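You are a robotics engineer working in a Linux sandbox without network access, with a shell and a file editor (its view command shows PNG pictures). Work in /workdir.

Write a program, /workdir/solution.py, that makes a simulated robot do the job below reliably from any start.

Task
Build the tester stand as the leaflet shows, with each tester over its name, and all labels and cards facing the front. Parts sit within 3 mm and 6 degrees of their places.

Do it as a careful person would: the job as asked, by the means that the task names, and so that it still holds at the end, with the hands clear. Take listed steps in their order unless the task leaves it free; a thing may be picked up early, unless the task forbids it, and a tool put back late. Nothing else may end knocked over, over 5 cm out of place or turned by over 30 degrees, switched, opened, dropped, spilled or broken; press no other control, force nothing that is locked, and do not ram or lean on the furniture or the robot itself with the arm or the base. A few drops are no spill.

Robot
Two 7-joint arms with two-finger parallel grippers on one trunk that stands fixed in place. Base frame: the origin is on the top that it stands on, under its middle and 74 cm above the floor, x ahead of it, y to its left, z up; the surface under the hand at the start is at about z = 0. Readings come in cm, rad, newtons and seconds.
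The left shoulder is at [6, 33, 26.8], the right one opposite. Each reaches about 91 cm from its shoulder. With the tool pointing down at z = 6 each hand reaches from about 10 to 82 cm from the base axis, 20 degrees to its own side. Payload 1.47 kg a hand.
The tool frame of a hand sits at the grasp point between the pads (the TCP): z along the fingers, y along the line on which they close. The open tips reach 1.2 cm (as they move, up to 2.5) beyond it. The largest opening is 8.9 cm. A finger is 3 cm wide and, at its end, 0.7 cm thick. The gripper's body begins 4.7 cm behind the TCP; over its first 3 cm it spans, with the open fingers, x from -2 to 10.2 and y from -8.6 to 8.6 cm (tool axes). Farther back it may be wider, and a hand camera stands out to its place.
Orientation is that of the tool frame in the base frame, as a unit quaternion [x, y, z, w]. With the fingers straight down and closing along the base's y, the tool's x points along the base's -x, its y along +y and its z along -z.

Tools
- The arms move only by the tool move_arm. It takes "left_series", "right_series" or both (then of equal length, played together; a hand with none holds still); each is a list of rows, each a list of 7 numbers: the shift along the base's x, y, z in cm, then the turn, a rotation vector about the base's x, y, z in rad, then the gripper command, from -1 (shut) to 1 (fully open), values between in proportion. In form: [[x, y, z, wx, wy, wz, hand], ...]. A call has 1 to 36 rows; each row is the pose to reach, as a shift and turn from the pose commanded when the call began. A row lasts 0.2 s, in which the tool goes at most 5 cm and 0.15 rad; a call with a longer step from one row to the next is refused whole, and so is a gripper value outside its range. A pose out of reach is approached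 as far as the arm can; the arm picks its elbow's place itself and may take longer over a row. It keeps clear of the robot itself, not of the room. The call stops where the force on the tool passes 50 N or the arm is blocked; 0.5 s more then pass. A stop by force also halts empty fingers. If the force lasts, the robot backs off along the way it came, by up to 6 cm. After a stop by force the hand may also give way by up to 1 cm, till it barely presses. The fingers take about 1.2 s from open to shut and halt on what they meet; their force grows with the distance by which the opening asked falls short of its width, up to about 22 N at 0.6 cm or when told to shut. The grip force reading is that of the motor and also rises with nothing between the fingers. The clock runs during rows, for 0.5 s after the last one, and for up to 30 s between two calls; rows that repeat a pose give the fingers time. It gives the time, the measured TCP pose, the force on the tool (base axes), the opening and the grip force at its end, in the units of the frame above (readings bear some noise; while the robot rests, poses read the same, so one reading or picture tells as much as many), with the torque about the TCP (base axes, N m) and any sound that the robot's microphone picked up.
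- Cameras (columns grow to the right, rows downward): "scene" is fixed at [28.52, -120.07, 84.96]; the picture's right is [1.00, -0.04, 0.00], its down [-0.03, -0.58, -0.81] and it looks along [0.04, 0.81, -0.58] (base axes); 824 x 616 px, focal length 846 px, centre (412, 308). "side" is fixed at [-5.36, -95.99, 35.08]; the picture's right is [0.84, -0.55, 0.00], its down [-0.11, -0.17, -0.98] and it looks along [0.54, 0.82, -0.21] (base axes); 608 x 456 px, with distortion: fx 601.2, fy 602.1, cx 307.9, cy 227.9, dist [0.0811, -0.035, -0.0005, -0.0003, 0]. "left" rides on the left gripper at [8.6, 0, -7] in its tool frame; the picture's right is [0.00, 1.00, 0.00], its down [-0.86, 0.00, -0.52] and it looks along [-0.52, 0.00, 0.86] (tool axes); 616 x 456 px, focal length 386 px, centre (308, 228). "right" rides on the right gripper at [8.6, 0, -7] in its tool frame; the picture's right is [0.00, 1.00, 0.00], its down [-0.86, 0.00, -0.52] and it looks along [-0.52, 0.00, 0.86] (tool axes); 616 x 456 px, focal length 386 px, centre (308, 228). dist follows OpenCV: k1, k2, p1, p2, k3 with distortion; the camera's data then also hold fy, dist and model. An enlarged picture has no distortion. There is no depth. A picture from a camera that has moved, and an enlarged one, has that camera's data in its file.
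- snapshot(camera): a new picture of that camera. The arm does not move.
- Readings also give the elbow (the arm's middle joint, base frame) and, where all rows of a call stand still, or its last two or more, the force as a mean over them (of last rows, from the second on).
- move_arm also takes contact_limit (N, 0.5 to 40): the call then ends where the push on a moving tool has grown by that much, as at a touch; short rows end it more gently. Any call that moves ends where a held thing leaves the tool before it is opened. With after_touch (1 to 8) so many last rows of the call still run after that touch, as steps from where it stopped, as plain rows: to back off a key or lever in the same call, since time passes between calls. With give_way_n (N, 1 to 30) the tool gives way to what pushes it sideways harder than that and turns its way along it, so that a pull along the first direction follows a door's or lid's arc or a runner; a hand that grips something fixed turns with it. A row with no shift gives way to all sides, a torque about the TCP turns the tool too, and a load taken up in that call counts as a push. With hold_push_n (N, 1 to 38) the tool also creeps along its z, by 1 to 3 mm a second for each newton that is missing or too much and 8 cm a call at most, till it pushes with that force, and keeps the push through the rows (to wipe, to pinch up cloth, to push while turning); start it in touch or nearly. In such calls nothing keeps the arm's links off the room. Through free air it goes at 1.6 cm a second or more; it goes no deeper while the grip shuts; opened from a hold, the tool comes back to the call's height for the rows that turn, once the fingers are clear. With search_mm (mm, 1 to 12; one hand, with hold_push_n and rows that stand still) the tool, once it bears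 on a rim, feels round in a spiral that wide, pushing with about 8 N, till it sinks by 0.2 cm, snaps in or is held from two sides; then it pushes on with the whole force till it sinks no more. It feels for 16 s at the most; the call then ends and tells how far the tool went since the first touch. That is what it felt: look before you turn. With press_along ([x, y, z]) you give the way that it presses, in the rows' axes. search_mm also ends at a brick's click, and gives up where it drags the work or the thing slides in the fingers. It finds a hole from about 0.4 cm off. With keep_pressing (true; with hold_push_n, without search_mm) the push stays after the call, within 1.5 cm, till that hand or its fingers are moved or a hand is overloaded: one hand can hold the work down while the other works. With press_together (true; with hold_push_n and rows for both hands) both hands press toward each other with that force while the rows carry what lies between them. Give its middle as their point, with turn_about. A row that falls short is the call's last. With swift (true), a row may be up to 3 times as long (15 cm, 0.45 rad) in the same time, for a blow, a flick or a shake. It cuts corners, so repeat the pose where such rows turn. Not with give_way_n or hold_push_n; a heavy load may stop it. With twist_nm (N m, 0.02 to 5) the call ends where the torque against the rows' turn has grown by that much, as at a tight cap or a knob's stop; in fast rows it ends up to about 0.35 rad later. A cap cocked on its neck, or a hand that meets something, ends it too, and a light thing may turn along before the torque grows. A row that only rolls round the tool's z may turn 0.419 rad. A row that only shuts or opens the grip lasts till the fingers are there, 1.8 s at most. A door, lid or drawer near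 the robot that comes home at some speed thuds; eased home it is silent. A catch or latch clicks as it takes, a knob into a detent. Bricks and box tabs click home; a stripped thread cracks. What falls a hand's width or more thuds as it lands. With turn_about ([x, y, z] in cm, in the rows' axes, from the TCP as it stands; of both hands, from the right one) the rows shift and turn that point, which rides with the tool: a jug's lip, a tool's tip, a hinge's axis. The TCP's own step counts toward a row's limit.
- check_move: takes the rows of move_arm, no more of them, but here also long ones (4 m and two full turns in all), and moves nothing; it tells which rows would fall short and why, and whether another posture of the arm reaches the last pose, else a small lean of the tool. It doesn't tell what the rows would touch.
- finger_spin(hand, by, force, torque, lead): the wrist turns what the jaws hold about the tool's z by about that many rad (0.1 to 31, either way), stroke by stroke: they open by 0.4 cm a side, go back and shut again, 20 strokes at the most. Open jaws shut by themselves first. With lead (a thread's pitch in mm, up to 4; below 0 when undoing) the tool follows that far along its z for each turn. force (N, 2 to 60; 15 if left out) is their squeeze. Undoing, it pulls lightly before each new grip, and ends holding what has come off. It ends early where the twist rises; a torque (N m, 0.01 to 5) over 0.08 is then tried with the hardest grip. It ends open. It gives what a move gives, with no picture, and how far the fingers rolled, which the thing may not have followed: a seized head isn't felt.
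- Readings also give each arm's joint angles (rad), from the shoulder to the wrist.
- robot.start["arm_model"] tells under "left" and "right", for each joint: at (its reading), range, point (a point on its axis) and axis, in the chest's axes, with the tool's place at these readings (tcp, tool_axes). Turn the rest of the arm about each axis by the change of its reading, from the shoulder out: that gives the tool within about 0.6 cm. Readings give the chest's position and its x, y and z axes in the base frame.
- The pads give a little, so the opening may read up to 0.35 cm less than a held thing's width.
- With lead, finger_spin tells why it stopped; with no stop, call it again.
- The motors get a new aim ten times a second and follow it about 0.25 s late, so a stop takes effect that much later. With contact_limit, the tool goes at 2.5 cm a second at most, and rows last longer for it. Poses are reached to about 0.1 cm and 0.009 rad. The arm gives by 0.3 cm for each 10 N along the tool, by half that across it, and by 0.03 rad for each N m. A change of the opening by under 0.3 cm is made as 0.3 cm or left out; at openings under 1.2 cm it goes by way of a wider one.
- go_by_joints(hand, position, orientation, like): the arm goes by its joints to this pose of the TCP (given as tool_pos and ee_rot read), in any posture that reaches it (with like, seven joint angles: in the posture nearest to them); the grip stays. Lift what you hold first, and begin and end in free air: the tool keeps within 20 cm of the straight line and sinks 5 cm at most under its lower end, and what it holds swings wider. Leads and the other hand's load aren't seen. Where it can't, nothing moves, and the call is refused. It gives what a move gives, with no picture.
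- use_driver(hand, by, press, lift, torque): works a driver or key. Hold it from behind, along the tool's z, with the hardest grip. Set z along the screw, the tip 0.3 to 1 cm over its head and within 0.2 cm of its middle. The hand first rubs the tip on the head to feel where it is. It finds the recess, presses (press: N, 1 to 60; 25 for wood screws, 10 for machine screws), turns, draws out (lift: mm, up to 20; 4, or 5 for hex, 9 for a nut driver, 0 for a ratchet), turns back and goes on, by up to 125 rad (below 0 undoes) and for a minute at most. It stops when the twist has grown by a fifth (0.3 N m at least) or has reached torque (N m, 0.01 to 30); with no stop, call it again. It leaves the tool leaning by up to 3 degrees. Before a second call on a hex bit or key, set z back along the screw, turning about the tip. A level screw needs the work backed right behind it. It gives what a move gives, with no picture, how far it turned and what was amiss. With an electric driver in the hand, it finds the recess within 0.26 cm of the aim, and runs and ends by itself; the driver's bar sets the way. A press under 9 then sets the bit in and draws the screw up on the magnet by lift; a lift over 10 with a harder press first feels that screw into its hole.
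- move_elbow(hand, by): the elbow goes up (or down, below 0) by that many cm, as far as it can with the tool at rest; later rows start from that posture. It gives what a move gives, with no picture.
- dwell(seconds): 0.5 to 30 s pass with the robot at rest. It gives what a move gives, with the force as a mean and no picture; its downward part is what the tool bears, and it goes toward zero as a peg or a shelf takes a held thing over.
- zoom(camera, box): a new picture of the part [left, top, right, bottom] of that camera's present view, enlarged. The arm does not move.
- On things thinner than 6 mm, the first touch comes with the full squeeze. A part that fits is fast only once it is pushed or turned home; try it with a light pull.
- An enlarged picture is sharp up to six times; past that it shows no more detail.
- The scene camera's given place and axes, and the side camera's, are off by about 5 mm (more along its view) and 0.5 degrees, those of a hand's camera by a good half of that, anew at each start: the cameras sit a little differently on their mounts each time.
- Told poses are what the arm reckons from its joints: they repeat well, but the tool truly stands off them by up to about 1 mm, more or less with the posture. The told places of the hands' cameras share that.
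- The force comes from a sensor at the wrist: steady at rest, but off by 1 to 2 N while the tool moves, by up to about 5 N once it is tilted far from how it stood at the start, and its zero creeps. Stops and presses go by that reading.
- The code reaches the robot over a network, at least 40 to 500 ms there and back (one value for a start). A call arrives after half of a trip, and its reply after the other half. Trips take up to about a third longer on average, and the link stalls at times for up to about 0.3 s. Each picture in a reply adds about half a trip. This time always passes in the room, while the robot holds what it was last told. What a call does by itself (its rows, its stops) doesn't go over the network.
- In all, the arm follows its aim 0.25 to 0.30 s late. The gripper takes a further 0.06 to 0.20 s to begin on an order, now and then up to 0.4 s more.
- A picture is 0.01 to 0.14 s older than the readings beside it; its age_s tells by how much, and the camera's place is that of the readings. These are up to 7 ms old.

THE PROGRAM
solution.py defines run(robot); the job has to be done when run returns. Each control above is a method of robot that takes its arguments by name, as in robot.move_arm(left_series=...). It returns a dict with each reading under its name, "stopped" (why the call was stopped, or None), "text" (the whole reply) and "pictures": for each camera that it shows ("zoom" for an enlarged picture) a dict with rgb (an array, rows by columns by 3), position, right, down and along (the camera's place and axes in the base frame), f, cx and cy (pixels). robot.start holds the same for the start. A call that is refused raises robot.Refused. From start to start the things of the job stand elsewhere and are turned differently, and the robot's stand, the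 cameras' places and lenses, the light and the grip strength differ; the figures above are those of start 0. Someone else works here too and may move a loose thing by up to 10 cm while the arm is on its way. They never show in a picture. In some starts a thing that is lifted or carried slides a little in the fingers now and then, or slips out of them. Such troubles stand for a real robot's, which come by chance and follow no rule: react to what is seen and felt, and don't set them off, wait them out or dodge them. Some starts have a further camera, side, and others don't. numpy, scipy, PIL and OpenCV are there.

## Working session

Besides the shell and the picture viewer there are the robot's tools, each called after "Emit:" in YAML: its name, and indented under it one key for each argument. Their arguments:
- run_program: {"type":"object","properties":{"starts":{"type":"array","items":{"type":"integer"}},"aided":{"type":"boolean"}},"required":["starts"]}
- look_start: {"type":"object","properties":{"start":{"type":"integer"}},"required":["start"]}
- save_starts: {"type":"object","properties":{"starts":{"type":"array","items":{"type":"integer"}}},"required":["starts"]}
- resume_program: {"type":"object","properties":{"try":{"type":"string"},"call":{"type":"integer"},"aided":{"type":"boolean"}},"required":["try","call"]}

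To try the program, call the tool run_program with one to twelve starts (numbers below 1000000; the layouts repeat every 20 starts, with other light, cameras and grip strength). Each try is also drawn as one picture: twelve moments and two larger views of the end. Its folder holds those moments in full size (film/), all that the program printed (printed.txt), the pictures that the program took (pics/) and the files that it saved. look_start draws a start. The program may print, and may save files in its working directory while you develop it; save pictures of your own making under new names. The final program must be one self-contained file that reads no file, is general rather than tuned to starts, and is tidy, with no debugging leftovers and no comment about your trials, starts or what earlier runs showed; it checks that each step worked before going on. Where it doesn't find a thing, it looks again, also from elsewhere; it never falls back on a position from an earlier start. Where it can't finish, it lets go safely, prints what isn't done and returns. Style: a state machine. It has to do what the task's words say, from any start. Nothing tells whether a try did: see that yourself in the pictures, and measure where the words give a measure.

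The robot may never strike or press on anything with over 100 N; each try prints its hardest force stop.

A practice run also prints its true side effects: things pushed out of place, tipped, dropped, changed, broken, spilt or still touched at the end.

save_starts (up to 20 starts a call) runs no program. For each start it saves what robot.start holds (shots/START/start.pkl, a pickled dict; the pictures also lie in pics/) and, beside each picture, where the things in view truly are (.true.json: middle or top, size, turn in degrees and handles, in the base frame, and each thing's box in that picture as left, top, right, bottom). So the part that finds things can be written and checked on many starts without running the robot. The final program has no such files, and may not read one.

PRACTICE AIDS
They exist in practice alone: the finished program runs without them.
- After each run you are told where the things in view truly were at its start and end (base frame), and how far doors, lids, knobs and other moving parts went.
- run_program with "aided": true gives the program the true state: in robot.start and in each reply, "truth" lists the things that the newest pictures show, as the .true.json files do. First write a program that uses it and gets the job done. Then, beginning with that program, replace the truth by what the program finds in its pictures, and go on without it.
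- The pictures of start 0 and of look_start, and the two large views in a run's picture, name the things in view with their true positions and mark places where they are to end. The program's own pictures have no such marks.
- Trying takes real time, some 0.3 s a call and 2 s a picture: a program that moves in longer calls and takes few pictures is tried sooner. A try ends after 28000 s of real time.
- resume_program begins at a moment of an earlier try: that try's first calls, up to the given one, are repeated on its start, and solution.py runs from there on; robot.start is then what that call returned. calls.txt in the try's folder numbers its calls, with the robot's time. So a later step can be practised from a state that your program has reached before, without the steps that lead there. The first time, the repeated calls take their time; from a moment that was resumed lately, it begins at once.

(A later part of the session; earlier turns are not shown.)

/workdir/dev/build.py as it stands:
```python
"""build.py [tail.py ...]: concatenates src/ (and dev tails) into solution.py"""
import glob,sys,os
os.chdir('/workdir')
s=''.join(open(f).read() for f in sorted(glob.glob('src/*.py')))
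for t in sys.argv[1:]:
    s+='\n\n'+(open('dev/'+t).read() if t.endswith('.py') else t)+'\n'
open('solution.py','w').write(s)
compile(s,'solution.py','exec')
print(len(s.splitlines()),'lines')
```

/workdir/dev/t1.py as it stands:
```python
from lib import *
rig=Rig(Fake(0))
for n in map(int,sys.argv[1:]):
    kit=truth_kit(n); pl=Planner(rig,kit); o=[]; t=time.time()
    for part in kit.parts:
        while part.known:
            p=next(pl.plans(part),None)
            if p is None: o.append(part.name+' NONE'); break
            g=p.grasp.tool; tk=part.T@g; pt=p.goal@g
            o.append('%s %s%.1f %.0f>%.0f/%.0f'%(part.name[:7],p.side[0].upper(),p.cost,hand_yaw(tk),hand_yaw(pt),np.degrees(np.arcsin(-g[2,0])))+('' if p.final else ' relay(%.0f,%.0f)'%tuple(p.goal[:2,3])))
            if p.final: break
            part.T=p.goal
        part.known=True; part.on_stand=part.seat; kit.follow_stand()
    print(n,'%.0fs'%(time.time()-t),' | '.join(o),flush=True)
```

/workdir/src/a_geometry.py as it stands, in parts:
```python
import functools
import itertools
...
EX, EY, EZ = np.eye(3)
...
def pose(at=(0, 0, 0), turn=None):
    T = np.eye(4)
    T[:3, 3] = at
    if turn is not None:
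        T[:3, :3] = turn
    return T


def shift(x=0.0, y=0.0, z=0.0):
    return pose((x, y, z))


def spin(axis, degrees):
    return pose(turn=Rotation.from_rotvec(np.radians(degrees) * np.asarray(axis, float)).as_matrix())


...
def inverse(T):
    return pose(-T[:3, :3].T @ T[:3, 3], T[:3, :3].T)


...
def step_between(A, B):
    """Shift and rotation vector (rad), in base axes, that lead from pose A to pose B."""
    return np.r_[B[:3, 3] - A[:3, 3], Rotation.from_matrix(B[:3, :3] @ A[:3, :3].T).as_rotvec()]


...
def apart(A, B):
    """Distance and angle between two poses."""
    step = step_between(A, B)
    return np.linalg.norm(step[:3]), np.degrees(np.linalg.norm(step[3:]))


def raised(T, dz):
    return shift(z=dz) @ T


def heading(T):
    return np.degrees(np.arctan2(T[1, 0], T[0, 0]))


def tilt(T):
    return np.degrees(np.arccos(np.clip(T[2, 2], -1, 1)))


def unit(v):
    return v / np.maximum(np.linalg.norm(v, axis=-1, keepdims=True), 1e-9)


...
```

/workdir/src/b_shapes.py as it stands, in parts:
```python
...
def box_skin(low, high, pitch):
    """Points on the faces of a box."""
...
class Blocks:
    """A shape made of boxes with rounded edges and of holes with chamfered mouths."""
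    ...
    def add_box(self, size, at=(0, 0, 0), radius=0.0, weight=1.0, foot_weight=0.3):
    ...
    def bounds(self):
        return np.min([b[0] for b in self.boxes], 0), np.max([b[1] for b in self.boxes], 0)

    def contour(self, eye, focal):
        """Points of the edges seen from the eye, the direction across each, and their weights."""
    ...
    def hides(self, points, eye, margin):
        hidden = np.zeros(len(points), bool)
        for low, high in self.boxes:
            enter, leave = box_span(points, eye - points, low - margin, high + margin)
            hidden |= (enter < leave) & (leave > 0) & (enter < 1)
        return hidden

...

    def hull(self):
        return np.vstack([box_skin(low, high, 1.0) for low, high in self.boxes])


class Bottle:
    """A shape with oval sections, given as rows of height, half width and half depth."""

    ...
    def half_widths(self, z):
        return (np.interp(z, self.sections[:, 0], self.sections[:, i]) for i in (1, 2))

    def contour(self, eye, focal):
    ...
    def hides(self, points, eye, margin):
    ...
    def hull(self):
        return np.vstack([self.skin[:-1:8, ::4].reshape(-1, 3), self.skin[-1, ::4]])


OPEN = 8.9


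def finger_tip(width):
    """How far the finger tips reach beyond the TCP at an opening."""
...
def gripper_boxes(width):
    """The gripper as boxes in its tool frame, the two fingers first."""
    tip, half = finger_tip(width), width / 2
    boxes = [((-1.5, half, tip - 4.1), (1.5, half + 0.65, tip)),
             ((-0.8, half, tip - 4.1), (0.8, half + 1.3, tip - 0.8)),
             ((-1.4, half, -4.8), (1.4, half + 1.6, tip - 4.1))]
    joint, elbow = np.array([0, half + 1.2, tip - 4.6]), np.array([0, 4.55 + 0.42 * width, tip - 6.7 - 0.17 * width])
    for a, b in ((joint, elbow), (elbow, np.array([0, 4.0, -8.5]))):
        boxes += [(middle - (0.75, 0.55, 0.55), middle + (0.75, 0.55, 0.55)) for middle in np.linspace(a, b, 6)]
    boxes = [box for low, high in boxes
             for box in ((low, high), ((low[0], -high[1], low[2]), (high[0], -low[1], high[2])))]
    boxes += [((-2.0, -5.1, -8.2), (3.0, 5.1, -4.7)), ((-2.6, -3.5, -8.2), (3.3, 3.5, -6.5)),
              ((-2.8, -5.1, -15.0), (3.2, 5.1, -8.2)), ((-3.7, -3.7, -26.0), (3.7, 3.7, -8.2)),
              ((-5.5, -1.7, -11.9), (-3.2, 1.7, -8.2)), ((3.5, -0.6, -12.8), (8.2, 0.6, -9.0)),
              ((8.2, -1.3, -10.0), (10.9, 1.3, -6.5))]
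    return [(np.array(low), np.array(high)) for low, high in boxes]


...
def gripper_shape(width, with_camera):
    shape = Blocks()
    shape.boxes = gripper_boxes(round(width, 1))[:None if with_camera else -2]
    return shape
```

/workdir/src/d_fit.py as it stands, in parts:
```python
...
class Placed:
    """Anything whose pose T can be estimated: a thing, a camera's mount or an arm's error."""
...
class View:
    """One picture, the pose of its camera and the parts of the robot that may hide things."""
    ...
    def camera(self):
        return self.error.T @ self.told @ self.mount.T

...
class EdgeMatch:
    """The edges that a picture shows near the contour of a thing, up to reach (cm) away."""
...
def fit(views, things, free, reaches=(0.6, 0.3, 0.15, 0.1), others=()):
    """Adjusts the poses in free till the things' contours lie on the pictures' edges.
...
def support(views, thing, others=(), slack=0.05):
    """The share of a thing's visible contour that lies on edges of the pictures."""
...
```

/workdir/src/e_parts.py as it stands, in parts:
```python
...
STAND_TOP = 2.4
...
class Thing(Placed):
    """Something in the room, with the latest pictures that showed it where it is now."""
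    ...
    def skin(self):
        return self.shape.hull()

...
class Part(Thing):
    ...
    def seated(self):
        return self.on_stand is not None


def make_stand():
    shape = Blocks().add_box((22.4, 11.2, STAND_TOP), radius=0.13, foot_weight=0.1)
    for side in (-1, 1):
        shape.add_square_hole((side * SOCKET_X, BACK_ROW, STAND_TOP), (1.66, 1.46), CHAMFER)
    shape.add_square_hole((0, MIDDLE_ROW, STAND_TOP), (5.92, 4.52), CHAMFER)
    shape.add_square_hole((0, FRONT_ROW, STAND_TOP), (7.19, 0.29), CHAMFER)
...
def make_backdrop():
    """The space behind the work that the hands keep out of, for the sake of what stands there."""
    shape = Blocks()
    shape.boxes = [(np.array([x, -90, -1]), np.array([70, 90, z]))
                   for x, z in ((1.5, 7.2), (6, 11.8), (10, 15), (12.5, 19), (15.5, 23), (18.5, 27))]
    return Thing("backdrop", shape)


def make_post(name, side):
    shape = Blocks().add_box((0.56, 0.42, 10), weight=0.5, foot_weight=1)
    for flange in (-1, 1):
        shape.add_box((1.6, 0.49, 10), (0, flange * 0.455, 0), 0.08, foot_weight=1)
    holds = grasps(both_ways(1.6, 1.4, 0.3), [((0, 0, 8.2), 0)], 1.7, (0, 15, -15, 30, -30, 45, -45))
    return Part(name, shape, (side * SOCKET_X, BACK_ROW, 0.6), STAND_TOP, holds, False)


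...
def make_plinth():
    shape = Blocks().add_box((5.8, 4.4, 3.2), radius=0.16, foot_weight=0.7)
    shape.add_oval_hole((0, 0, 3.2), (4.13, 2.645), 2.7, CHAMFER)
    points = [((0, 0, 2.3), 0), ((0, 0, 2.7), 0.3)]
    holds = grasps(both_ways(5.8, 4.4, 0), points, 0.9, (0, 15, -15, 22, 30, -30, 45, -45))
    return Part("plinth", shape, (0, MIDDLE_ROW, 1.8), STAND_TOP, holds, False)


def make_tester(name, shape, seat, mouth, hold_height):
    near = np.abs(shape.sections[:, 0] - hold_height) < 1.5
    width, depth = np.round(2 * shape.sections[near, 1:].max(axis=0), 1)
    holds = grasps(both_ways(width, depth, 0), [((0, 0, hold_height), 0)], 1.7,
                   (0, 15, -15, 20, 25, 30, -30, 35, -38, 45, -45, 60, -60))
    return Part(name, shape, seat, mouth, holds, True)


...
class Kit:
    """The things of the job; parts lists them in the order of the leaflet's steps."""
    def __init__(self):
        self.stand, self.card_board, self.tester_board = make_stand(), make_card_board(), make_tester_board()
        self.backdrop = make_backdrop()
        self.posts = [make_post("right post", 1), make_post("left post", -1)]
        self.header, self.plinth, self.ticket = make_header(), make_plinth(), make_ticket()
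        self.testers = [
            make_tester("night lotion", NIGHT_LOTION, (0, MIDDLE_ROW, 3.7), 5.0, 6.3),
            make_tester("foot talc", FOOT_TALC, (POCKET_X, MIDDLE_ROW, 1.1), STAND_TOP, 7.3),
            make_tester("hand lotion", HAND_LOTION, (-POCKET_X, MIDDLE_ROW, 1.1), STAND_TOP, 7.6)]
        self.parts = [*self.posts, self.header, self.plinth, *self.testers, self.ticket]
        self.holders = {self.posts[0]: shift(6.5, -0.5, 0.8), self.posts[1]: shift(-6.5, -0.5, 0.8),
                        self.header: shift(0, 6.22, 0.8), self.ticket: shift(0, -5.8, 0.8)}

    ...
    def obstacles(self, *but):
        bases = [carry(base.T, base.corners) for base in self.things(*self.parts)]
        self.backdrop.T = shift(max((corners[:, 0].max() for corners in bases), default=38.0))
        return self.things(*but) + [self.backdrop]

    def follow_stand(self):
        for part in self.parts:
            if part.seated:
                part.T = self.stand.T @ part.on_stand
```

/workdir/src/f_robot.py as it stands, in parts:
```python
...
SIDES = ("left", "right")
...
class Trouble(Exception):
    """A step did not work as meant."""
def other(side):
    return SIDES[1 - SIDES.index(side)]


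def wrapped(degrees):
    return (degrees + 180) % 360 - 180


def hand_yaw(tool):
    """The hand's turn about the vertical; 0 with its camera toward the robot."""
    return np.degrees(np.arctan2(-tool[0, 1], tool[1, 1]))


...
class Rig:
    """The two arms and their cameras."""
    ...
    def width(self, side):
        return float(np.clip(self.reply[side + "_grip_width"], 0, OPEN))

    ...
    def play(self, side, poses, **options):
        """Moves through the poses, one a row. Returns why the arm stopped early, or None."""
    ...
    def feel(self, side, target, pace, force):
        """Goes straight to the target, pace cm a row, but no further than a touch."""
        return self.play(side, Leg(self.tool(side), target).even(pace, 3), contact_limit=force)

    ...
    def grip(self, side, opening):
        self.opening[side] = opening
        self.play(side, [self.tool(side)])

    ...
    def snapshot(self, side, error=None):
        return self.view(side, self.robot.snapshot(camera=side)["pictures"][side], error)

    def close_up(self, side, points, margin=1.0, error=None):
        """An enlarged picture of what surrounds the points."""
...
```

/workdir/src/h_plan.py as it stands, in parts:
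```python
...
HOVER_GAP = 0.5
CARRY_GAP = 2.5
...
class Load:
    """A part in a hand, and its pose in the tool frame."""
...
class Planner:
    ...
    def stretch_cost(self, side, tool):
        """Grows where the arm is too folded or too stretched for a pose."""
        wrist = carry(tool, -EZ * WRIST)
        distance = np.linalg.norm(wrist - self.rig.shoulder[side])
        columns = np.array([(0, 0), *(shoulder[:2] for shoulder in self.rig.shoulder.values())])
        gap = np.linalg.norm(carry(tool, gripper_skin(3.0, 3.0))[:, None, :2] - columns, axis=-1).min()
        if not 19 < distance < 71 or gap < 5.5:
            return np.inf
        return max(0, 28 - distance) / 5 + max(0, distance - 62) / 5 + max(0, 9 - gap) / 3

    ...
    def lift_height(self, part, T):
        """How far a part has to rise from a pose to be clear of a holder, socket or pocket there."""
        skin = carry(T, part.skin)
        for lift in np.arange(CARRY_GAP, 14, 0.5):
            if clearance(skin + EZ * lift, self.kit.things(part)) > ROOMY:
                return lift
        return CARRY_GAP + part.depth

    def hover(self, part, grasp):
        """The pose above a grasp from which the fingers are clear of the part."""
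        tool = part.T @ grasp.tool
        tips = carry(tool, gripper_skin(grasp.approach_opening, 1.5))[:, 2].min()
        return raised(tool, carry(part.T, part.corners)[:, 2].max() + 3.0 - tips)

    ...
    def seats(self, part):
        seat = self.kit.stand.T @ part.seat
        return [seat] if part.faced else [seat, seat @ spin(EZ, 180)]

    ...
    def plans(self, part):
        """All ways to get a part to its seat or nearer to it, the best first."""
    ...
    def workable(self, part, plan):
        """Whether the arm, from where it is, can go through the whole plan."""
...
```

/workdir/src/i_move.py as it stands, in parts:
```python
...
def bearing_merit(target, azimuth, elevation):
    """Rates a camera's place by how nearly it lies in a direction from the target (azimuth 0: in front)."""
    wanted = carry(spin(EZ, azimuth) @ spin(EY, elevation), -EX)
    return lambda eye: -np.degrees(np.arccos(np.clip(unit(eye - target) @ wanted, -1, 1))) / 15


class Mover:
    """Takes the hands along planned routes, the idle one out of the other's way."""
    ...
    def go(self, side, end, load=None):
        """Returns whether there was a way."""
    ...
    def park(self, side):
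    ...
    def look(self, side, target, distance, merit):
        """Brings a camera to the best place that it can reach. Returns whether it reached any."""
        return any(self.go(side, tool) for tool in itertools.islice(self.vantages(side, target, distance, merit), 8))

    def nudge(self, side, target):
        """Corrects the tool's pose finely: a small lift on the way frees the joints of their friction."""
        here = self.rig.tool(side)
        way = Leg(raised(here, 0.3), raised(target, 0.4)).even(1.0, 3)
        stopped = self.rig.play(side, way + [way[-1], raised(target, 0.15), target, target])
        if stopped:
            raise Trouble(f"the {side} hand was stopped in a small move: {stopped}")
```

View /workdir/v/a.png

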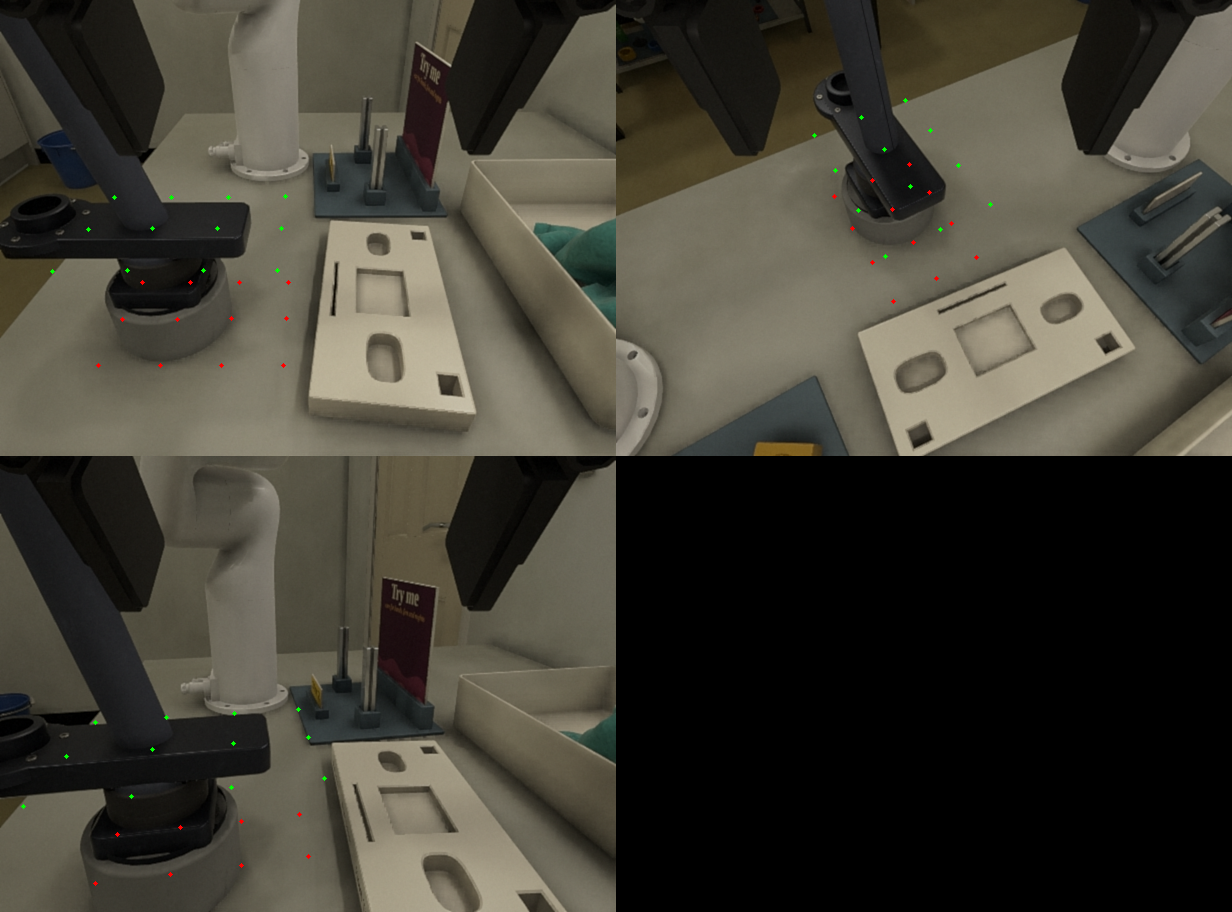

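```bash
cd /workdir && python3 - <<'E'
p='src/b_shapes.py'; s=open(p).read()
s=s.replace('''((-5.5, -1.7, -11.9), (-3.2, 1.7, -8.2)), ((3.5, -0.6, -12.8), (8.2, 0.6, -9.0)),
              ((8.2, -1.3, -10.0), (10.9, 1.3, -6.5))]
''','''((-5.5, -1.7, -11.9), (-3.2, 1.7, -8.2)), *CAMERA_BOXES]
''')
s=s.replace('''OPEN = 8.9
''','''OPEN = 8.9
CAMERA_BOXES = [((3.5, -0.6, -12.8), (8.2, 0.6, -9.0)), ((8.4, -1.2, -7.1), (9.9, 1.2, -6.5)),
                ((7.5, -1.2, -7.8), (10.3, 1.2, -7.1)), ((7.5, -1.2, -9.9), (10.7, 1.2, -7.8))]
''')
s=s.replace("[:None if with_camera else -2]","[:None if with_camera else -len(CAMERA_BOXES)]")
open(p,'w').write(s)
p='src/e_parts.py'; s=open(p).read()
s=s.replace('''def make_post(''','''def make_trunk():
    shape = Blocks().add_box((10.6, 10.6, 7.9)).add_box((19.4, 5.4, 2.2), (-2.4, 0, 7.9))
    for z in range(10, 40, 3):
        shape.add_box((6.0, 4.6, 3.0), (-0.5 * (z - 8), 0, z))
    return Thing("trunk", shape)


def make_post(''')
s=s.replace("self.backdrop = make_backdrop()","self.backdrop, self.trunk = make_backdrop(), make_trunk()")
s=s.replace("return self.things(*but) + [self.backdrop]","return self.things(*but) + [self.backdrop, self.trunk]")
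s=s.replace("(0, 15, -15, 22, 30, -30, 45, -45))","(0, 11, 15, -15, 22, 30, -30, 45, -45))")
s=s.replace("(0, 15, -15, 20, 25, 30, -30, 35, -38,","(0, 12, 15, -15, 20, 25, 30, -30, 35, -38,")
open(p,'w').write(s)
p='src/h_plan.py'; s=open(p).read()
s=s.replace("columns = np.array([(0, 0), *(shoulder[:2] for shoulder in self.rig.shoulder.values())])","columns = np.array([shoulder[:2] for shoulder in self.rig.shoulder.values()])")
open(p,'w').write(s)
E
python3 dev/t1.py 6
cat > src/j_eyes.py <<'E'


# ---------------------------------------------------------------- looking

SEEN = 0.5
MOUNT_ERROR = [0.3, 0.3, 0.3, 0.3, 0.3, 0.3]
ARM_ERROR = [0.05, 0.05, 0.05, 0.07, 0.07, 0.07]
ARMS_APART = [0.1, 0.1, 0.1, 0.12, 0.12, 0.12]
STANDING = [1.0, 1.0, 0.04, 0.2, 0.2, 10]
RESTING = [1.0, 1.0, 0.3, 4, 4, 10]
STAND_ERROR = [0.3, 0.3, 0.1, 0.15, 0.15, 1.0]
SEAT_ERROR = [0.1, 0.1, 0.2, 1.5, 1.5, 3]
GRIP_ERROR = [0.3, 0.08, 0.3, 0.7, 3.0, 2.0]
WIDE, NARROW = (1.0, 0.6, 0.3, 0.15, 0.1), (0.3, 0.15, 0.1)


class Eyes:
    """Keeps the poses of the things true to what the hands' cameras show."""

    def __init__(self, rig, kit, mover):
        self.rig, self.kit, self.mover = rig, kit, mover

    def picture(self, side, thing, margin=2.0, error=None):
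        return self.rig.close_up(side, carry(thing.T, thing.corners), margin, error)

    def settle(self, thing, views, spread, reaches):
        """Fits a thing to pictures, of which the last is trusted most. Returns the least support."""
        others = self.kit.things(thing)
        free = {thing: spread, **{view.error: (ARM_ERROR, view.told) for view in views[:-1]}}
        fit(views, [thing], free, reaches, others)
        return min(support([view], thing, others) for view in views)

    def track(self, side, thing):
        """Refines a thing's pose from where the hand is. Returns whether it is about where it was thought."""
        view, before = self.picture(side, thing), thing.T
        trials = [([view], STANDING, WIDE), ([view], STANDING, NARROW)]
        if thing.views:
            trials.insert(0, (thing.views[-2:] + [view], RESTING if isinstance(thing, Part) else STANDING, WIDE[1:]))
        for views, spread, reaches in trials:
            if self.settle(thing, views, spread, reaches) > SEEN:
                thing.views, thing.known = views, True
                self.kit.follow_stand()
                return True
            thing.T = before
        return False

    def overlook(self, side, at, azimuth=0.0, elevation=72.0, distance=42.0):
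        at = np.array([at[0], at[1], 3.0])
        return self.mover.look(side, at, distance, bearing_merit(at, azimuth, elevation))

    def search(self, side, thing):
        """Looks for a thing from where the hand is."""
        view = self.rig.snapshot(side)
        for guess in guesses(view, thing, self.kit):
            thing.T, thing.views = guess, []
            if self.track(side, thing):
                return True
        return False

    def find(self, thing, sides=None):
        """Finds a thing where it was, or else wherever it is."""
        was = thing.middle() if thing.known else self.kit.likely_place(thing)
        sides = sides or (SIDES if was[1] > 0 else SIDES[::-1])
        last_pose = thing.T
        places = [was, was, was] + [(26, y) for y in sorted((-26, 0, 26), key=lambda y: abs(y - was[1]))]
        for place, (azimuth, elevation) in zip(places, ((0, 70), (60, 58), (-60, 58), (0, 80), (0, 80), (0, 80))):
            for side in sides:
                if self.overlook(side, place, azimuth, elevation):
                    thing.T = last_pose
                    if thing.known and self.track(side, thing) or self.search(side, thing):
                        return side
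                    break
        thing.T, thing.known = last_pose, False
        raise Trouble(f"the {thing.name} is not to be seen")

    def calibrate(self, side):
        """Finds how a camera sits on its hand, from views of the stand from several sides."""
        stand, mount, views = self.kit.stand, self.rig.mount[side], []
        middle = carry(stand.T, EZ * STAND_TOP)
        for azimuth, elevation, distance in ((0, 82, 34), (-75, 58, 35), (0, 50, 38), (75, 58, 35)):
            if self.mover.look(side, middle, distance, bearing_merit(middle, azimuth, elevation)):
                views.append(self.picture(side, stand, 1.5))
        level = [1.0, 1.0, 0.04, 0.02, 0.02, 3.0]
        fit(views, [stand], {stand: level, mount: MOUNT_ERROR}, WIDE)
        fit(views, [stand], {stand: level, mount: MOUNT_ERROR, **{view.error: (ARM_ERROR, view.told) for view in views}},
            NARROW[1:])
        stand.views = views[-2:]
        return len(views) > 2 and min(support([view], stand) for view in views) > SEEN

    def face_merit(self, part):
        """Rates a camera's place by how well it sees one of a part's two faces."""
        others = self.kit.things(part)

        def merit(eye):
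            ray = unit(carry(inverse(part.T), eye) - EZ * part.height / 2)
            points = carry(part.T, part.label_points(-np.sign(ray[1]), 3))
            hidden = np.any([thing.hides(points.reshape(-1, 3), eye, 0.3) for thing in others], axis=0)
            return 6 * abs(ray[1]) * (1 - 1.5 * hidden.mean())
        return merit

    def read_label(self, side, part):
        """Turns a part's frame so that its front is the printed face. Returns whether it could tell."""
        for hand in (side, other(side)):
            if self.mover.look(hand, part.middle(), 38, self.face_merit(part)) and self.track(hand, part):
                printed = shows_print(part.views[-1], part, self.kit.things(part))
                if printed is not None:
                    from_front = carry(inverse(part.T), part.views[-1].camera[:3, 3])[1] < 0
                    part.T = part.T @ spin(EZ, 0 if printed == from_front else 180)
                    return True
        return False

    def strays(self, side, *but):
        """The things in a hand's view that are no longer where they were."""
        view, things = self.rig.snapshot(side), self.kit.things()
        found = []
        for thing in self.kit.things(*but):
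            match = EdgeMatch(view, thing, 0.3, things)
            whole = thing.shape.contour(carry(inverse(thing.T), view.camera[:3, 3]), view.f)[2].sum()
            if match.weight.sum() > 0.4 * whole and support([view], thing, things, 0.2) < 0.4:
                found.append(thing)
        return found

    def watch_seat(self, watcher, part, azimuth):
        """Brings the free hand's camera to where it sees a part over its seat. Returns whether it could."""
        stand = self.kit.stand
        mouth = carry(stand.T @ part.seat, EZ * (part.depth + 1))
        keys = carry(raised(stand.T @ part.seat, part.depth + 0.3), part.corners[::2] * [1.05, 1.05, 0])
        blockers = self.kit.things(part, stand, *self.kit.posts) + [self.mover.hand(other(watcher))]
        outward = -np.sign(self.rig.shoulder[watcher][1])
        bearing = bearing_merit(mouth, heading(stand.T) + 90 + outward * (90 - azimuth), 40)

        def merit(eye):
            return bearing(eye) - 4 * np.any([thing.hides(keys, eye, 0.1) for thing in blockers], axis=0).mean()
        return self.mover.look(watcher, mouth, 40, merit)

    def seat_pictures(self, side, part):
        """Pictures of a part and its seat from one place: a wide one and close ones of what has to meet."""
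        error, stand = Placed(), self.kit.stand
        mouth = raised(stand.T @ part.seat, part.depth)
        groups = np.split(part.corners[::2], 2 if part is self.kit.header else 1)
        whole = np.vstack([carry(part.T, part.corners), carry(stand.T, stand.corners)])
        return [self.rig.close_up(side, whole, 1.0, error)] + [
            self.rig.close_up(side, np.vstack([carry(part.T, group), carry(mouth, group)]), 3.0, error)
            for group in groups]

    def measure_load(self, side, load, azimuths):
        """Measures a held part against the stand with both hands' cameras. Returns whether both were seen."""
        kit, rig, part, stand = self.kit, self.rig, load.part, self.kit.stand
        tool = rig.tool(side)
        part.T = tool @ load.held
        watched = [view for azimuth in azimuths if self.watch_seat(other(side), part, azimuth)
                   for view in self.seat_pictures(other(side), part)]
        views = watched + self.seat_pictures(side, part)
        free = {stand: STAND_ERROR, part: (GRIP_ERROR, tool), **{view.error: (ARMS_APART, view.told) for view in watched}}
        mates = [mate for mate in kit.mates(part) if mate.seated]
        fit(views, [stand], {holder: free[holder] for holder in free if holder is not part}, WIDE, kit.things(stand))
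        kit.follow_stand()
        if support(views, stand, kit.things(stand)) < SEEN:
            raise Trouble("the stand has moved")
        others, expected = kit.things(part), part.T
        for slide in SLIDES:
            part.T = tool @ slide @ inverse(tool) @ expected
            fit(views, [part], {part: free[part]}, WIDE[1:], others)
            if support(views, part, others) > SEEN:
                break
        else:
            part.T = expected
            return False
        free.update({mate: SEAT_ERROR for mate in mates})
        fit(views, [stand, part, *mates], free, NARROW[1:], others)
        for mate in mates:
            mate.on_stand = inverse(stand.T) @ mate.T
        kit.follow_stand()
        load.held, stand.views = inverse(tool) @ part.T, []
        return True

    def measure_seated(self, part, sides):
        """Measures a part that was let go in its seat. Returns whether it is seen there."""
        kit, stand = self.kit, self.kit.stand
        views = [view for side in sides for view in self.seat_pictures(side, part)]
        free = {view.error: (ARMS_APART, view.told) for view in views}
        fit(views, [stand], free, NARROW, kit.things(stand))
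        fit(views, [stand, part], {part: SEAT_ERROR, **free}, WIDE[1:], kit.things())
        return support(views, part, kit.things(part)) > SEEN


SLIDES = [np.eye(4)] + [shift(x, 0, z) @ spin(EY, turn) for x, z, turn in sorted(
    itertools.product((0, -0.8, 0.8), (0, 0.8, 1.6, -0.8), (0, -6, 6, -14, 14)),
    key=lambda v: abs(v[0]) + abs(v[1]) + abs(v[2]) / 8)[1:]]
E
cat > src/k_job.py <<'E'


# ---------------------------------------------------------------- the job

ROUNDS_PER_PART = 12
PLACE_TOLERANCE, TURN_TOLERANCE = 0.25, 5.0
TOUCH = 4.0


class Job:
    """The state machine: each state is a method that returns the next one."""

    def __init__(self, robot):
        self.rig, self.kit = Rig(robot), Kit()
        self.planner = Planner(self.rig, self.kit)
        self.mover = Mover(self.rig, self.planner)
        self.eyes = Eyes(self.rig, self.kit, self.mover)
        self.part = self.plan = self.load = None
        self.rounds = collections.Counter()

    def run(self):
        state = self.survey
        while state:
            try:
                state = state()
            except Trouble as trouble:
                print(f"Trouble: {trouble}.")
                state = self.recover

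    @property
    def side(self):
        return self.plan.side

    def spend_round(self, what, limit):
        self.rounds[what] += 1
        return self.rounds[what] <= limit

    def survey(self):
        """Calibrates both cameras on the stand and finds the boards and parts."""
        kit, eyes = self.kit, self.eyes
        for side, board in zip(SIDES, (kit.card_board, kit.tester_board)):
            self.mover.park(other(side))
            for _ in range(3):
                eyes.find(kit.stand, [side])
                if eyes.calibrate(side):
                    break
            else:
                raise Trouble("the stand can't be measured")
            eyes.find(board)
            for part in kit.parts:
                if kit.home(part) is board and not eyes.search(side, part):
                    eyes.find(part)
        return self.choose

    def choose(self):
        """Takes up the first step of the leaflet that is not done."""
        self.part = next((part for part in self.kit.parts if not part.seated), None)
        if self.part is None:
            return self.review
        return self.locate if self.spend_round(self.part, ROUNDS_PER_PART) else self.finish

    def locate(self):
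        part = self.part
        side = self.eyes.find(part)
        if part.faced and not self.eyes.read_label(side, part):
            raise Trouble(f"the front of the {part.name} can't be told")
        return self.make_plan

    def make_plan(self):
        for plan in self.planner.plans(self.part):
            self.mover.park(other(plan.side))
            if self.planner.workable(self.part, plan):
                self.plan = plan
                return self.approach
        raise Trouble(f"no hand can take the {self.part.name}")

    def approach(self):
        """Brings the open hand over the part and makes sure that nothing there was moved meanwhile."""
        part, grasp, side = self.part, self.plan.grasp, self.side
        planned = part.T
        self.rig.grip(side, grasp.approach_opening)
        if not self.mover.go(side, self.planner.hover(part, grasp)):
            raise Trouble(f"the way to the {part.name} is barred")
        strays = self.eyes.strays(side, part)
        if not self.eyes.track(side, part) or apart(planned, part.T)[0] > 0.6:
            strays.append(part)
        for thing in strays:
            self.eyes.find(thing)
        return self.choose if strays else self.take

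    def take(self):
        rig, part, grasp, side = self.rig, self.part, self.plan.grasp, self.side
        self.mover.nudge(side, self.planner.hover(part, grasp))
        target = part.T @ grasp.tool
        if rig.feel(side, target, 0.5, TOUCH + 1):
            raise Trouble(f"the fingers met something at the {part.name}")
        if not self.eyes.track(side, part) or apart(target, part.T @ grasp.tool)[0] > 0.6:
            raise Trouble(f"the {part.name} is not between the fingers")
        if apart(rig.tool(side), part.T @ grasp.tool)[0] > 0.08:
            self.mover.nudge(side, part.T @ grasp.tool)
        rig.grip(side, 0.0)
        if abs(rig.width(side) - grasp.width + 0.15) > 0.45:
            raise Trouble(f"the grip on the {part.name} missed")
        self.load = Load(part, grasp, inverse(rig.tool(side)) @ part.T)
        self.mover.working, part.views = side, []
        return self.lift

    def lift(self):
        rig, side = self.rig, self.side
        stopped = rig.feel(side, raised(rig.tool(side), self.planner.lift_height(self.part, self.part.T)), 0.5, 12)
        if stopped:
            raise Trouble(f"lifting the {self.part.name} ended early: {stopped}")
        return self.carry

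    def goal(self, height):
        """The tool pose that has the part that high over where it is to go."""
        goal = self.kit.seat_line(self.part, self.plan.goal) if self.plan.final else self.plan.goal
        return raised(goal, height) @ inverse(self.load.held)

    def carry(self):
        self.mover.working = None
        arrived = self.mover.go(self.side, self.goal(CARRY_GAP + self.plan.final * self.part.depth), self.load)
        self.mover.working = self.side
        if not arrived:
            raise Trouble(f"the way with the {self.part.name} is barred")
        self.part.T = self.rig.tool(self.side) @ self.load.held
        return self.align if self.plan.final else self.set_down

    def miss(self):
        """How far the part's foot is from lying straight over its mouth."""
        wanted = self.kit.seat_line(self.part, self.plan.goal)
        foot = self.part.corners[::2]
        now = self.rig.tool(self.side) @ self.load.held
        return np.linalg.norm((carry(now, foot) - carry(wanted, foot))[:, :2], axis=1).max()

    def align(self):
        """Measures the part against its seat and corrects till it hangs straight over it."""
        part, side, azimuths = self.part, self.side, [45, 8]
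        for round_ in range(5):
            if not self.eyes.measure_load(side, self.load, azimuths):
                raise Trouble(f"the {part.name} is not in the hand")
            azimuths.reverse()
            first_miss = self.miss()
            for _ in range(3):
                if round_ and self.miss() < part.slack:
                    break
                self.mover.nudge(side, self.goal(part.depth + HOVER_GAP))
            if round_ and first_miss < 3 * part.slack:
                return self.insert
        raise Trouble(f"the {part.name} does not come to rest over its seat")

    def insert(self):
        """Lowers the part, slowly through the mouth and onto the seat, till it bears."""
        rig, part, side = self.rig, self.part, self.side
        start = rig.tool(side)
        height = start[2, 3] - self.goal(0)[2, 3]
        end = part.drop or -0.3
        heights = [height]
        while heights[-1] > end:
            slow = heights[-1] > part.depth - 0.4 or heights[-1] < 0.8
            heights.append(max(end, heights[-1] - (0.1 if slow else 0.35)))
        rig.play(side, [raised(start, h - height) for h in heights[1:]], contact_limit=TOUCH)
        left = rig.tool(side)[2, 3] - self.goal(0)[2, 3]
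        if left < part.drop + 0.25:
            return self.release
        if not self.spend_round(part, ROUNDS_PER_PART):
            raise Trouble(f"the {part.name} does not go in")
        rig.feel(side, start, 0.4, 12)
        return self.align

    def set_down(self):
        rig, side = self.rig, self.side
        rig.feel(side, self.goal(0.6), 0.5, TOUCH)
        rig.feel(side, self.goal(-0.5), 0.1, TOUCH)
        self.let_go()
        return self.choose

    def let_go(self):
        rig, part, side, grasp = self.rig, self.part, self.side, self.load.grasp
        part.T = rig.tool(side) @ self.load.held
        rig.grip(side, grasp.release_opening)
        self.load = None
        here = rig.tool(side)
        rig.feel(side, raised(here, self.planner.hover(part, grasp)[2, 3] - here[2, 3]), 0.5, TOUCH + 2)

    def release(self):
        self.let_go()
        return self.verify

    def verify(self):
        part, stand = self.part, self.kit.stand
        part.T = self.kit.seat_line(part, self.plan.goal)
        seen = self.eyes.measure_seated(part, SIDES)
        self.mover.working = None
        distance, angle = min(apart(part.T, seat) for seat in self.planner.seats(part))
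        if not seen or distance > PLACE_TOLERANCE or angle > TURN_TOLERANCE:
            print(f"The {part.name} does not sit right.")
            return self.choose
        part.on_stand = inverse(stand.T) @ part.T
        return self.choose

    def review(self):
        return self.finish

    def recover(self):
        return self.finish

    def finish(self):
        for side in SIDES:
            self.mover.park(side)
        undone = [part.name for part in self.kit.parts if not part.seated]
        print("Not done: " + ", ".join(undone) + "." if undone else "The tester stand is built.")


def run(robot):
    Job(robot).run()
E
python3 - <<'E'
p='/workdir/src/a_geometry.py'; s=open(p).read()
s=s.replace("import functools","import collections\nimport functools"); open(p,'w').write(s)
p='/workdir/src/e_parts.py'; s=open(p).read()
s=s.replace('''    def follow_stand(self):''','''    def home(self, part):
        return self.card_board if part in self.holders else self.tester_board

    def likely_place(self, thing):
        if isinstance(thing, Part) and self.home(thing).known:
            return self.home(thing).middle()
        board = self.home(thing) if isinstance(thing, Part) else thing
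        return np.array([27.0, {self.stand: 0, self.card_board: 26, self.tester_board: -24}[board], 0])

    def mates(self, part):
        """The parts that take a part up."""
        return {self.header: self.posts, self.testers[0]: [self.plinth]}.get(part, [])

    def seat_line(self, part, like):
        """The seat of a part, the same way round as a given pose, under the mouth as that really is."""
        seat = self.stand.T @ part.seat
        mates = [mate for mate in self.mates(part) if mate.seated]
        if mates:
            tops = np.array([carry(mate.T, EZ * mate.height) for mate in mates])
            seat[:2, 3] = tops.mean(axis=0)[:2]
            if len(tops) == 2:
                across = carry(inverse(seat), tops[0]) - carry(inverse(seat), tops[1])
                seat = seat @ spin(EZ, np.degrees(np.arctan(across[1] / across[0])))
        return seat if seat[:3, 0] @ like[:3, 0] > 0 else seat @ spin(EZ, 180)

    def follow_stand(self):''')
s=s.replace('''        return self.on_stand is not None
''','''        return self.on_stand is not None

    def label_points(self, face, count):
        """A grid on the middle of the front (face 1) or back (face -1), where the print would be."""
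        x, z = np.meshgrid(np.linspace(-0.62, 0.62, count) * self.corners[-1, 0],
                           np.linspace(0.1, 0.7, count) * self.height)
        return np.stack([x, -face * self.shape.face_depth(x, z), z], axis=-1)
''')
open(p,'w').write(s)
p='/workdir/src/b_shapes.py'; s=open(p).read()
s=s.replace('''    def hull(self):
        return np.vstack([box_skin(low, high, 1.0) for low, high in self.boxes])
''','''    def hull(self):
        return np.vstack([box_skin(low, high, 1.0) for low, high in self.boxes])

    def face_depth(self, x, z):
        return np.full_like(x, self.bounds[1][1])
''')
s=s.replace('''self.skin[-1, ::4]])
''','''self.skin[-1, ::4]])

    def face_depth(self, x, z):
        a, b = self.half_widths(z)
        return b * np.maximum(1 - np.abs(x / a) ** self.power, 0) ** (1 / self.power)
''')
open(p,'w').write(s)
E
cat > dev/dbg.py <<'E'
import pickle, time, json
np.set_printoptions(precision=2,suppress=True,linewidth=170)
_LOG=open('log.txt','w')
def log(*a): print(*a,file=_LOG,flush=True)
def show(T): return '%s y%.1f t%.1f'%(np.round(T[:3,3],2),heading(T),tilt(T))
NAMES={'stand':'tester stand','night lotion':'night lotion tester','foot talc':'foot talc tester','hand lotion':'hand lotion tester','left post':'grooved post','right post':'grooved post'}
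class Proxy:
    def __init__(s,r): s.r=r; s.start=r.start; s.Refused=r.Refused; s.n=0; s.truth={}; s.take(r.start); s.t=0
    def take(s,rep):
        new={}
        for t in rep.get('truth') or []: new.setdefault(t['name'],[]).append(t)
        s.truth.update(new)
    def __getattr__(s,name):
        def call(**k):
            s.n+=1; rep=getattr(s.r,name)(**k); s.take(rep); s.t=rep.get('time_s',s.t)
            for p in (rep.get('pictures') or {}).values(): p['id']='%03d_%s'%(s.n,'zoom' if name=='zoom' else k.get('camera'))
            if name=='check_move' and 'fall short' in rep['text']: log('      #%d short'%s.n,rep['text'][:150])
            if name in('move_arm','go_by_joints'):
                h='left' if 'left_series' in k or k.get('hand')=='left' else 'right'
                if rep['stopped'] or 'contact_limit' in k or 'sound' in rep['text'] or name!='move_arm':
                    log('      #%d %s %s'%(s.n,name,h),rep[h+'_tool_pos'],'F',rep[h+'_contact_force'],'w',rep[h+'_grip_width'],rep['stopped'] or '',{a:b for a,b in rep.items() if 'sound' in a} or '')
            return rep
        return call
def true_of(thing):
    c=PX.truth.get(NAMES.get(thing.name,thing.name))
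    return min(c,key=lambda t:np.linalg.norm(np.array(t['centre'])-thing.middle())) if c else None
def versus(thing):
    t=true_of(thing)
    if not t: return ''
    o='err %s'%np.round(thing.middle()-t['centre'],2)
    if t.get('yaw') is not None: o+=' dyaw %.1f'%wrapped(heading(thing.T)-t['yaw'])
    return o+(' ttilt %s'%t['tilt'] if t.get('tilt') else '')
def draw(view,things,others=()):
    im=np.ascontiguousarray((255*(view.rgb[:,:,::-1]/255.)**.8).astype('u1'))
    for t in things:
        m=EdgeMatch(view,t,.15,list(things)+list(others))
        if not len(m.local): continue
        close=(m.belief*(np.abs(m.found)<np.maximum(.05*m.scale,1)[:,None])).max(1)
        for p,c in zip(m.pixels,close): cv2.circle(im,(int(p[0]*8),int(p[1]*8)),8,(0,255,0) if c>.4 else (0,0,255),-1,cv2.LINE_AA,3)
    return im[::-1,::-1].copy()
VIEWS=[]; REC=[]
_vinit=View.__init__
def _vi(s,picture,*a,**k):
    _vinit(s,picture,*a,**k); s.id=picture.get('id'); s.truth=dict(PX.truth)
    if s.id: VIEWS.append(s)
View.__init__=_vi
def record(tag,things,views):
    kit=JOB.kit
    REC.append(dict(tag=tag,n=PX.n,things=[t.name for t in things],poses={t.name:t.T.copy() for t in kit.things()+list(things)},
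        views=[dict(id=v.id,mount=v.mount.T.copy(),error=v.error.T.copy(),hands=[(h.T,h.shape.boxes[0][0][1]*2,len(h.shape.boxes)) for h in v.hands],truth=v.truth) for v in views]))
    del VIEWS[:-40]
def wrap(name,things_of):
    f=getattr(Eyes,name)
    def g(s,*a,**k):
        first=PX.n; r=None
        try:
            r=f(s,*a,**k); return r
        finally:
            things=things_of(s,*a); views=[v for v in VIEWS if int(v.id.split('_')[0])>first]
            record(name,things,views)
            for t in things: log('    #%d %s %s %s -> %s'%(PX.n,name,t.name,a[0] if isinstance(a[0],str) else '',r if name!='strays' else ''),show(t.T),versus(t),'sup',[round(float(support([v],t,s.kit.things(t),.2 if name=='strays' else .05)),2) for v in views])
    setattr(Eyes,name,g)
wrap('track',lambda s,side,t:[t]); wrap('calibrate',lambda s,side:[s.kit.stand])
wrap('measure_load',lambda s,side,load,*a:[load.part,s.kit.stand,*s.kit.mates(load.part)]); wrap('measure_seated',lambda s,part,*a:[part,s.kit.stand])
wrap('search',lambda s,side,t:[t])
_strays=Eyes.strays
def _st(s,side,*but):
    r=_strays(s,side,*but); v=VIEWS[-1]; record('strays',[],[v])
    log('    #%d strays'%PX.n,[t.name for t in r],{t.name[:7]:round(float(support([v],t,s.kit.things(t),.2)),2) for t in s.kit.things()}); return r
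Eyes.strays=_st
def wrap_state(name):
    f=getattr(Job,name)
    def g(s,*a):
        log('#%d t=%.0f rt=%.0f %s %s'%(PX.n,PX.t,time.time()-T0,name.upper(),s.part.name if s.part else ''))
        try: r=f(s,*a)
        except Trouble as e: log('  TROUBLE',e); raise
        if name=='make_plan':
            p=s.plan; g=p.grasp.tool
            log('  plan',p.side,'cost %.1f w %.1f yaw %.0f>%.0f lean %.0f'%(p.cost,p.grasp.width,hand_yaw(s.part.T@g),hand_yaw(p.goal@g),np.degrees(np.arcsin(-g[2,0]))),'final' if p.final else 'relay '+show(p.goal))
        if name=='take' and s.load: log('  width %.2f'%s.rig.width(s.side),'held-nominal',step_between(inverse(s.load.grasp.tool),s.load.held)*[1,1,1,57,57,57])
        if name=='align' and s.load: log('  miss %.3f'%s.miss(),'held-nominal',step_between(inverse(s.load.grasp.tool),s.load.held)*[1,1,1,57,57,57])
        if name=='insert' and s.load: log('  left %.2f'%(s.rig.tool(s.side)[2,3]-s.goal(0)[2,3]))
        if name=='verify': log('  on stand',step_between(s.part.seat,inverse(s.kit.stand.T)@s.part.T)*[1,1,1,57,57,57])
        if name=='survey': log('  mounts',[step_between(np.eye(4),s.rig.mount[h].T)*[1,1,1,57,57,57] for h in SIDES])
        return r
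    setattr(Job,name,g)
for _n,_f in list(vars(Job).items()):
    if callable(_f) and _f.__code__.co_argcount==1 and _n not in('run','miss','let_go'): wrap_state(_n)
def run(robot):
    global PX,JOB,T0
    T0=time.time(); PX=Proxy(robot); JOB=Job(PX)
    try: JOB.run()
    finally: pickle.dump(REC,open('rec.pkl','wb'))
E
cat > dev/aid.py <<'E'
def guesses(view,thing,kit):
    c=PX.truth.get(NAMES.get(thing.name,thing.name),[])
    if thing in kit.posts:
        c=[t for t in c if all(np.linalg.norm(p.middle()-t['centre'])>1.5 for p in kit.posts if p is not thing and p.known)]
        c=sorted(c,key=lambda t:t['centre'][1])
    for t in c:
        for yaw in ([t['yaw']] if t.get('yaw') is not None else range(0,180,15)):
            yield pose(np.array(t['centre'])+[.15,-.15,0])@spin(EZ,yaw+2)@shift(z=-thing.height/2)
def shows_print(view,part,others):
    record('label',[part],[view])
    t=true_of(part); a=np.radians(t['yaw'])
    return bool((view.camera[:2,3]-t['centre'][:2])@[np.sin(a),-np.cos(a)]>0)
E
python3 dev/build.py dbg.py aid.py
```

```text
6 8s right p R0.0 0>-7/-0 | left po R2.1 -180>-7/-0 | header  L0.4 90>83/-0 | plinth NONE | night l L0.9 0>-7/15 | foot ta L1.6 0>-7/35 | hand lo L3.9 -180>135/20 relay(17,-18) | hand lo R1.2 -45>-7/45 | price t R2.9 90>83/12
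1666 lines
```

Emit:
run_program:
  starts: [0]
  aided: true

```text
start 0: the program ran to its end; ended at 263 s after 205 calls; force stops 0; side effects: tt post0 is still touched; picture: runs/008_start0/film.png
truly, at the start (base frame, cm): tester stand middle [27.4, -1.3, 1.2], turned -88.0 degrees; plinth middle [25.0, -17.7, 2.2], turned -179.0 degrees; night lotion tester middle [36.3, -28.3, 5.9], turned -90.0 degrees; hand lotion tester middle [26.7, -28.3, 5.4], turned -90.0 degrees; foot talc tester middle [36.3, -19.0, 4.8], turned -90.0 degrees; grooved post middle [31.0, 35.4, 5.8], turned -93.0 degrees; grooved post middle [30.3, 22.4, 5.8], turned -93.0 degrees; header card middle [37.3, 28.5, 9.3], turned -93.0 degrees; price ticket middle [25.4, 29.2, 2.7], turned -93.0 degrees; tester board middle [31.5, -23.5, 0.3], turned -90.0 degrees; tester stand leaflet middle [60.8, -35.9, 13.3], turned -92.0 degrees; baby t-shirt middle [54.1, 3.0, 3.8], its own corners (two of the hem, then the upper outer ends) [[49.3, -0.6, 0.6], [52.6, 0.8, 0.6], [62.3, -2.1, 1.1], [50.5, 12.2, 0.5]], the middle of its top edge [62.2, 7.5, 1.1], 24% lying open; card board middle [31.2, 28.9, 1.9], turned -93.0 degrees; linen basket middle [53.5, 4.0, 3.5], turned -90.0 degrees
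truly, at the end (base frame, cm): tester stand middle [27.3, -3.8, 1.2], turned -92.0 degrees; plinth middle [25.0, -18.1, 2.2], turned -180.0 degrees; night lotion tester middle [36.2, -28.8, 5.9], turned -90.0 degrees; hand lotion tester middle [26.6, -28.8, 5.4], turned -90.0 degrees; foot talc tester middle [36.3, -19.5, 4.8], turned -90.0 degrees; grooved post middle [33.8, 47.8, 36.2], turned -90.0 degrees; grooved post middle [31.2, -13.1, 5.4], turned -92.0 degrees; header card middle [41.2, 40.8, 38.0], turned -90.0 degrees; price ticket middle [28.6, 41.3, 32.6], turned -90.0 degrees; card board middle [34.2, 41.4, 31.3], turned -90.0 degrees; pump head middle [31.0, -72.0, 18.9], turned -90.0 degrees; screw collar middle [31.0, -70.0, 13.5], turned -90.0 degrees; lotion pump middle [31.0, -70.0, 12.0], turned -90.0 degrees; bulk lotion bottle middle [31.0, -70.0, 6.9], turned -90.0 degrees; tester stand leaflet middle [60.8, -35.9, 13.3], turned -92.0 degrees
The right post does not sit right.
Trouble: the stand has moved.
Not done: left post, header card, plinth, night lotion, foot talc, hand lotion, price ticket.
```

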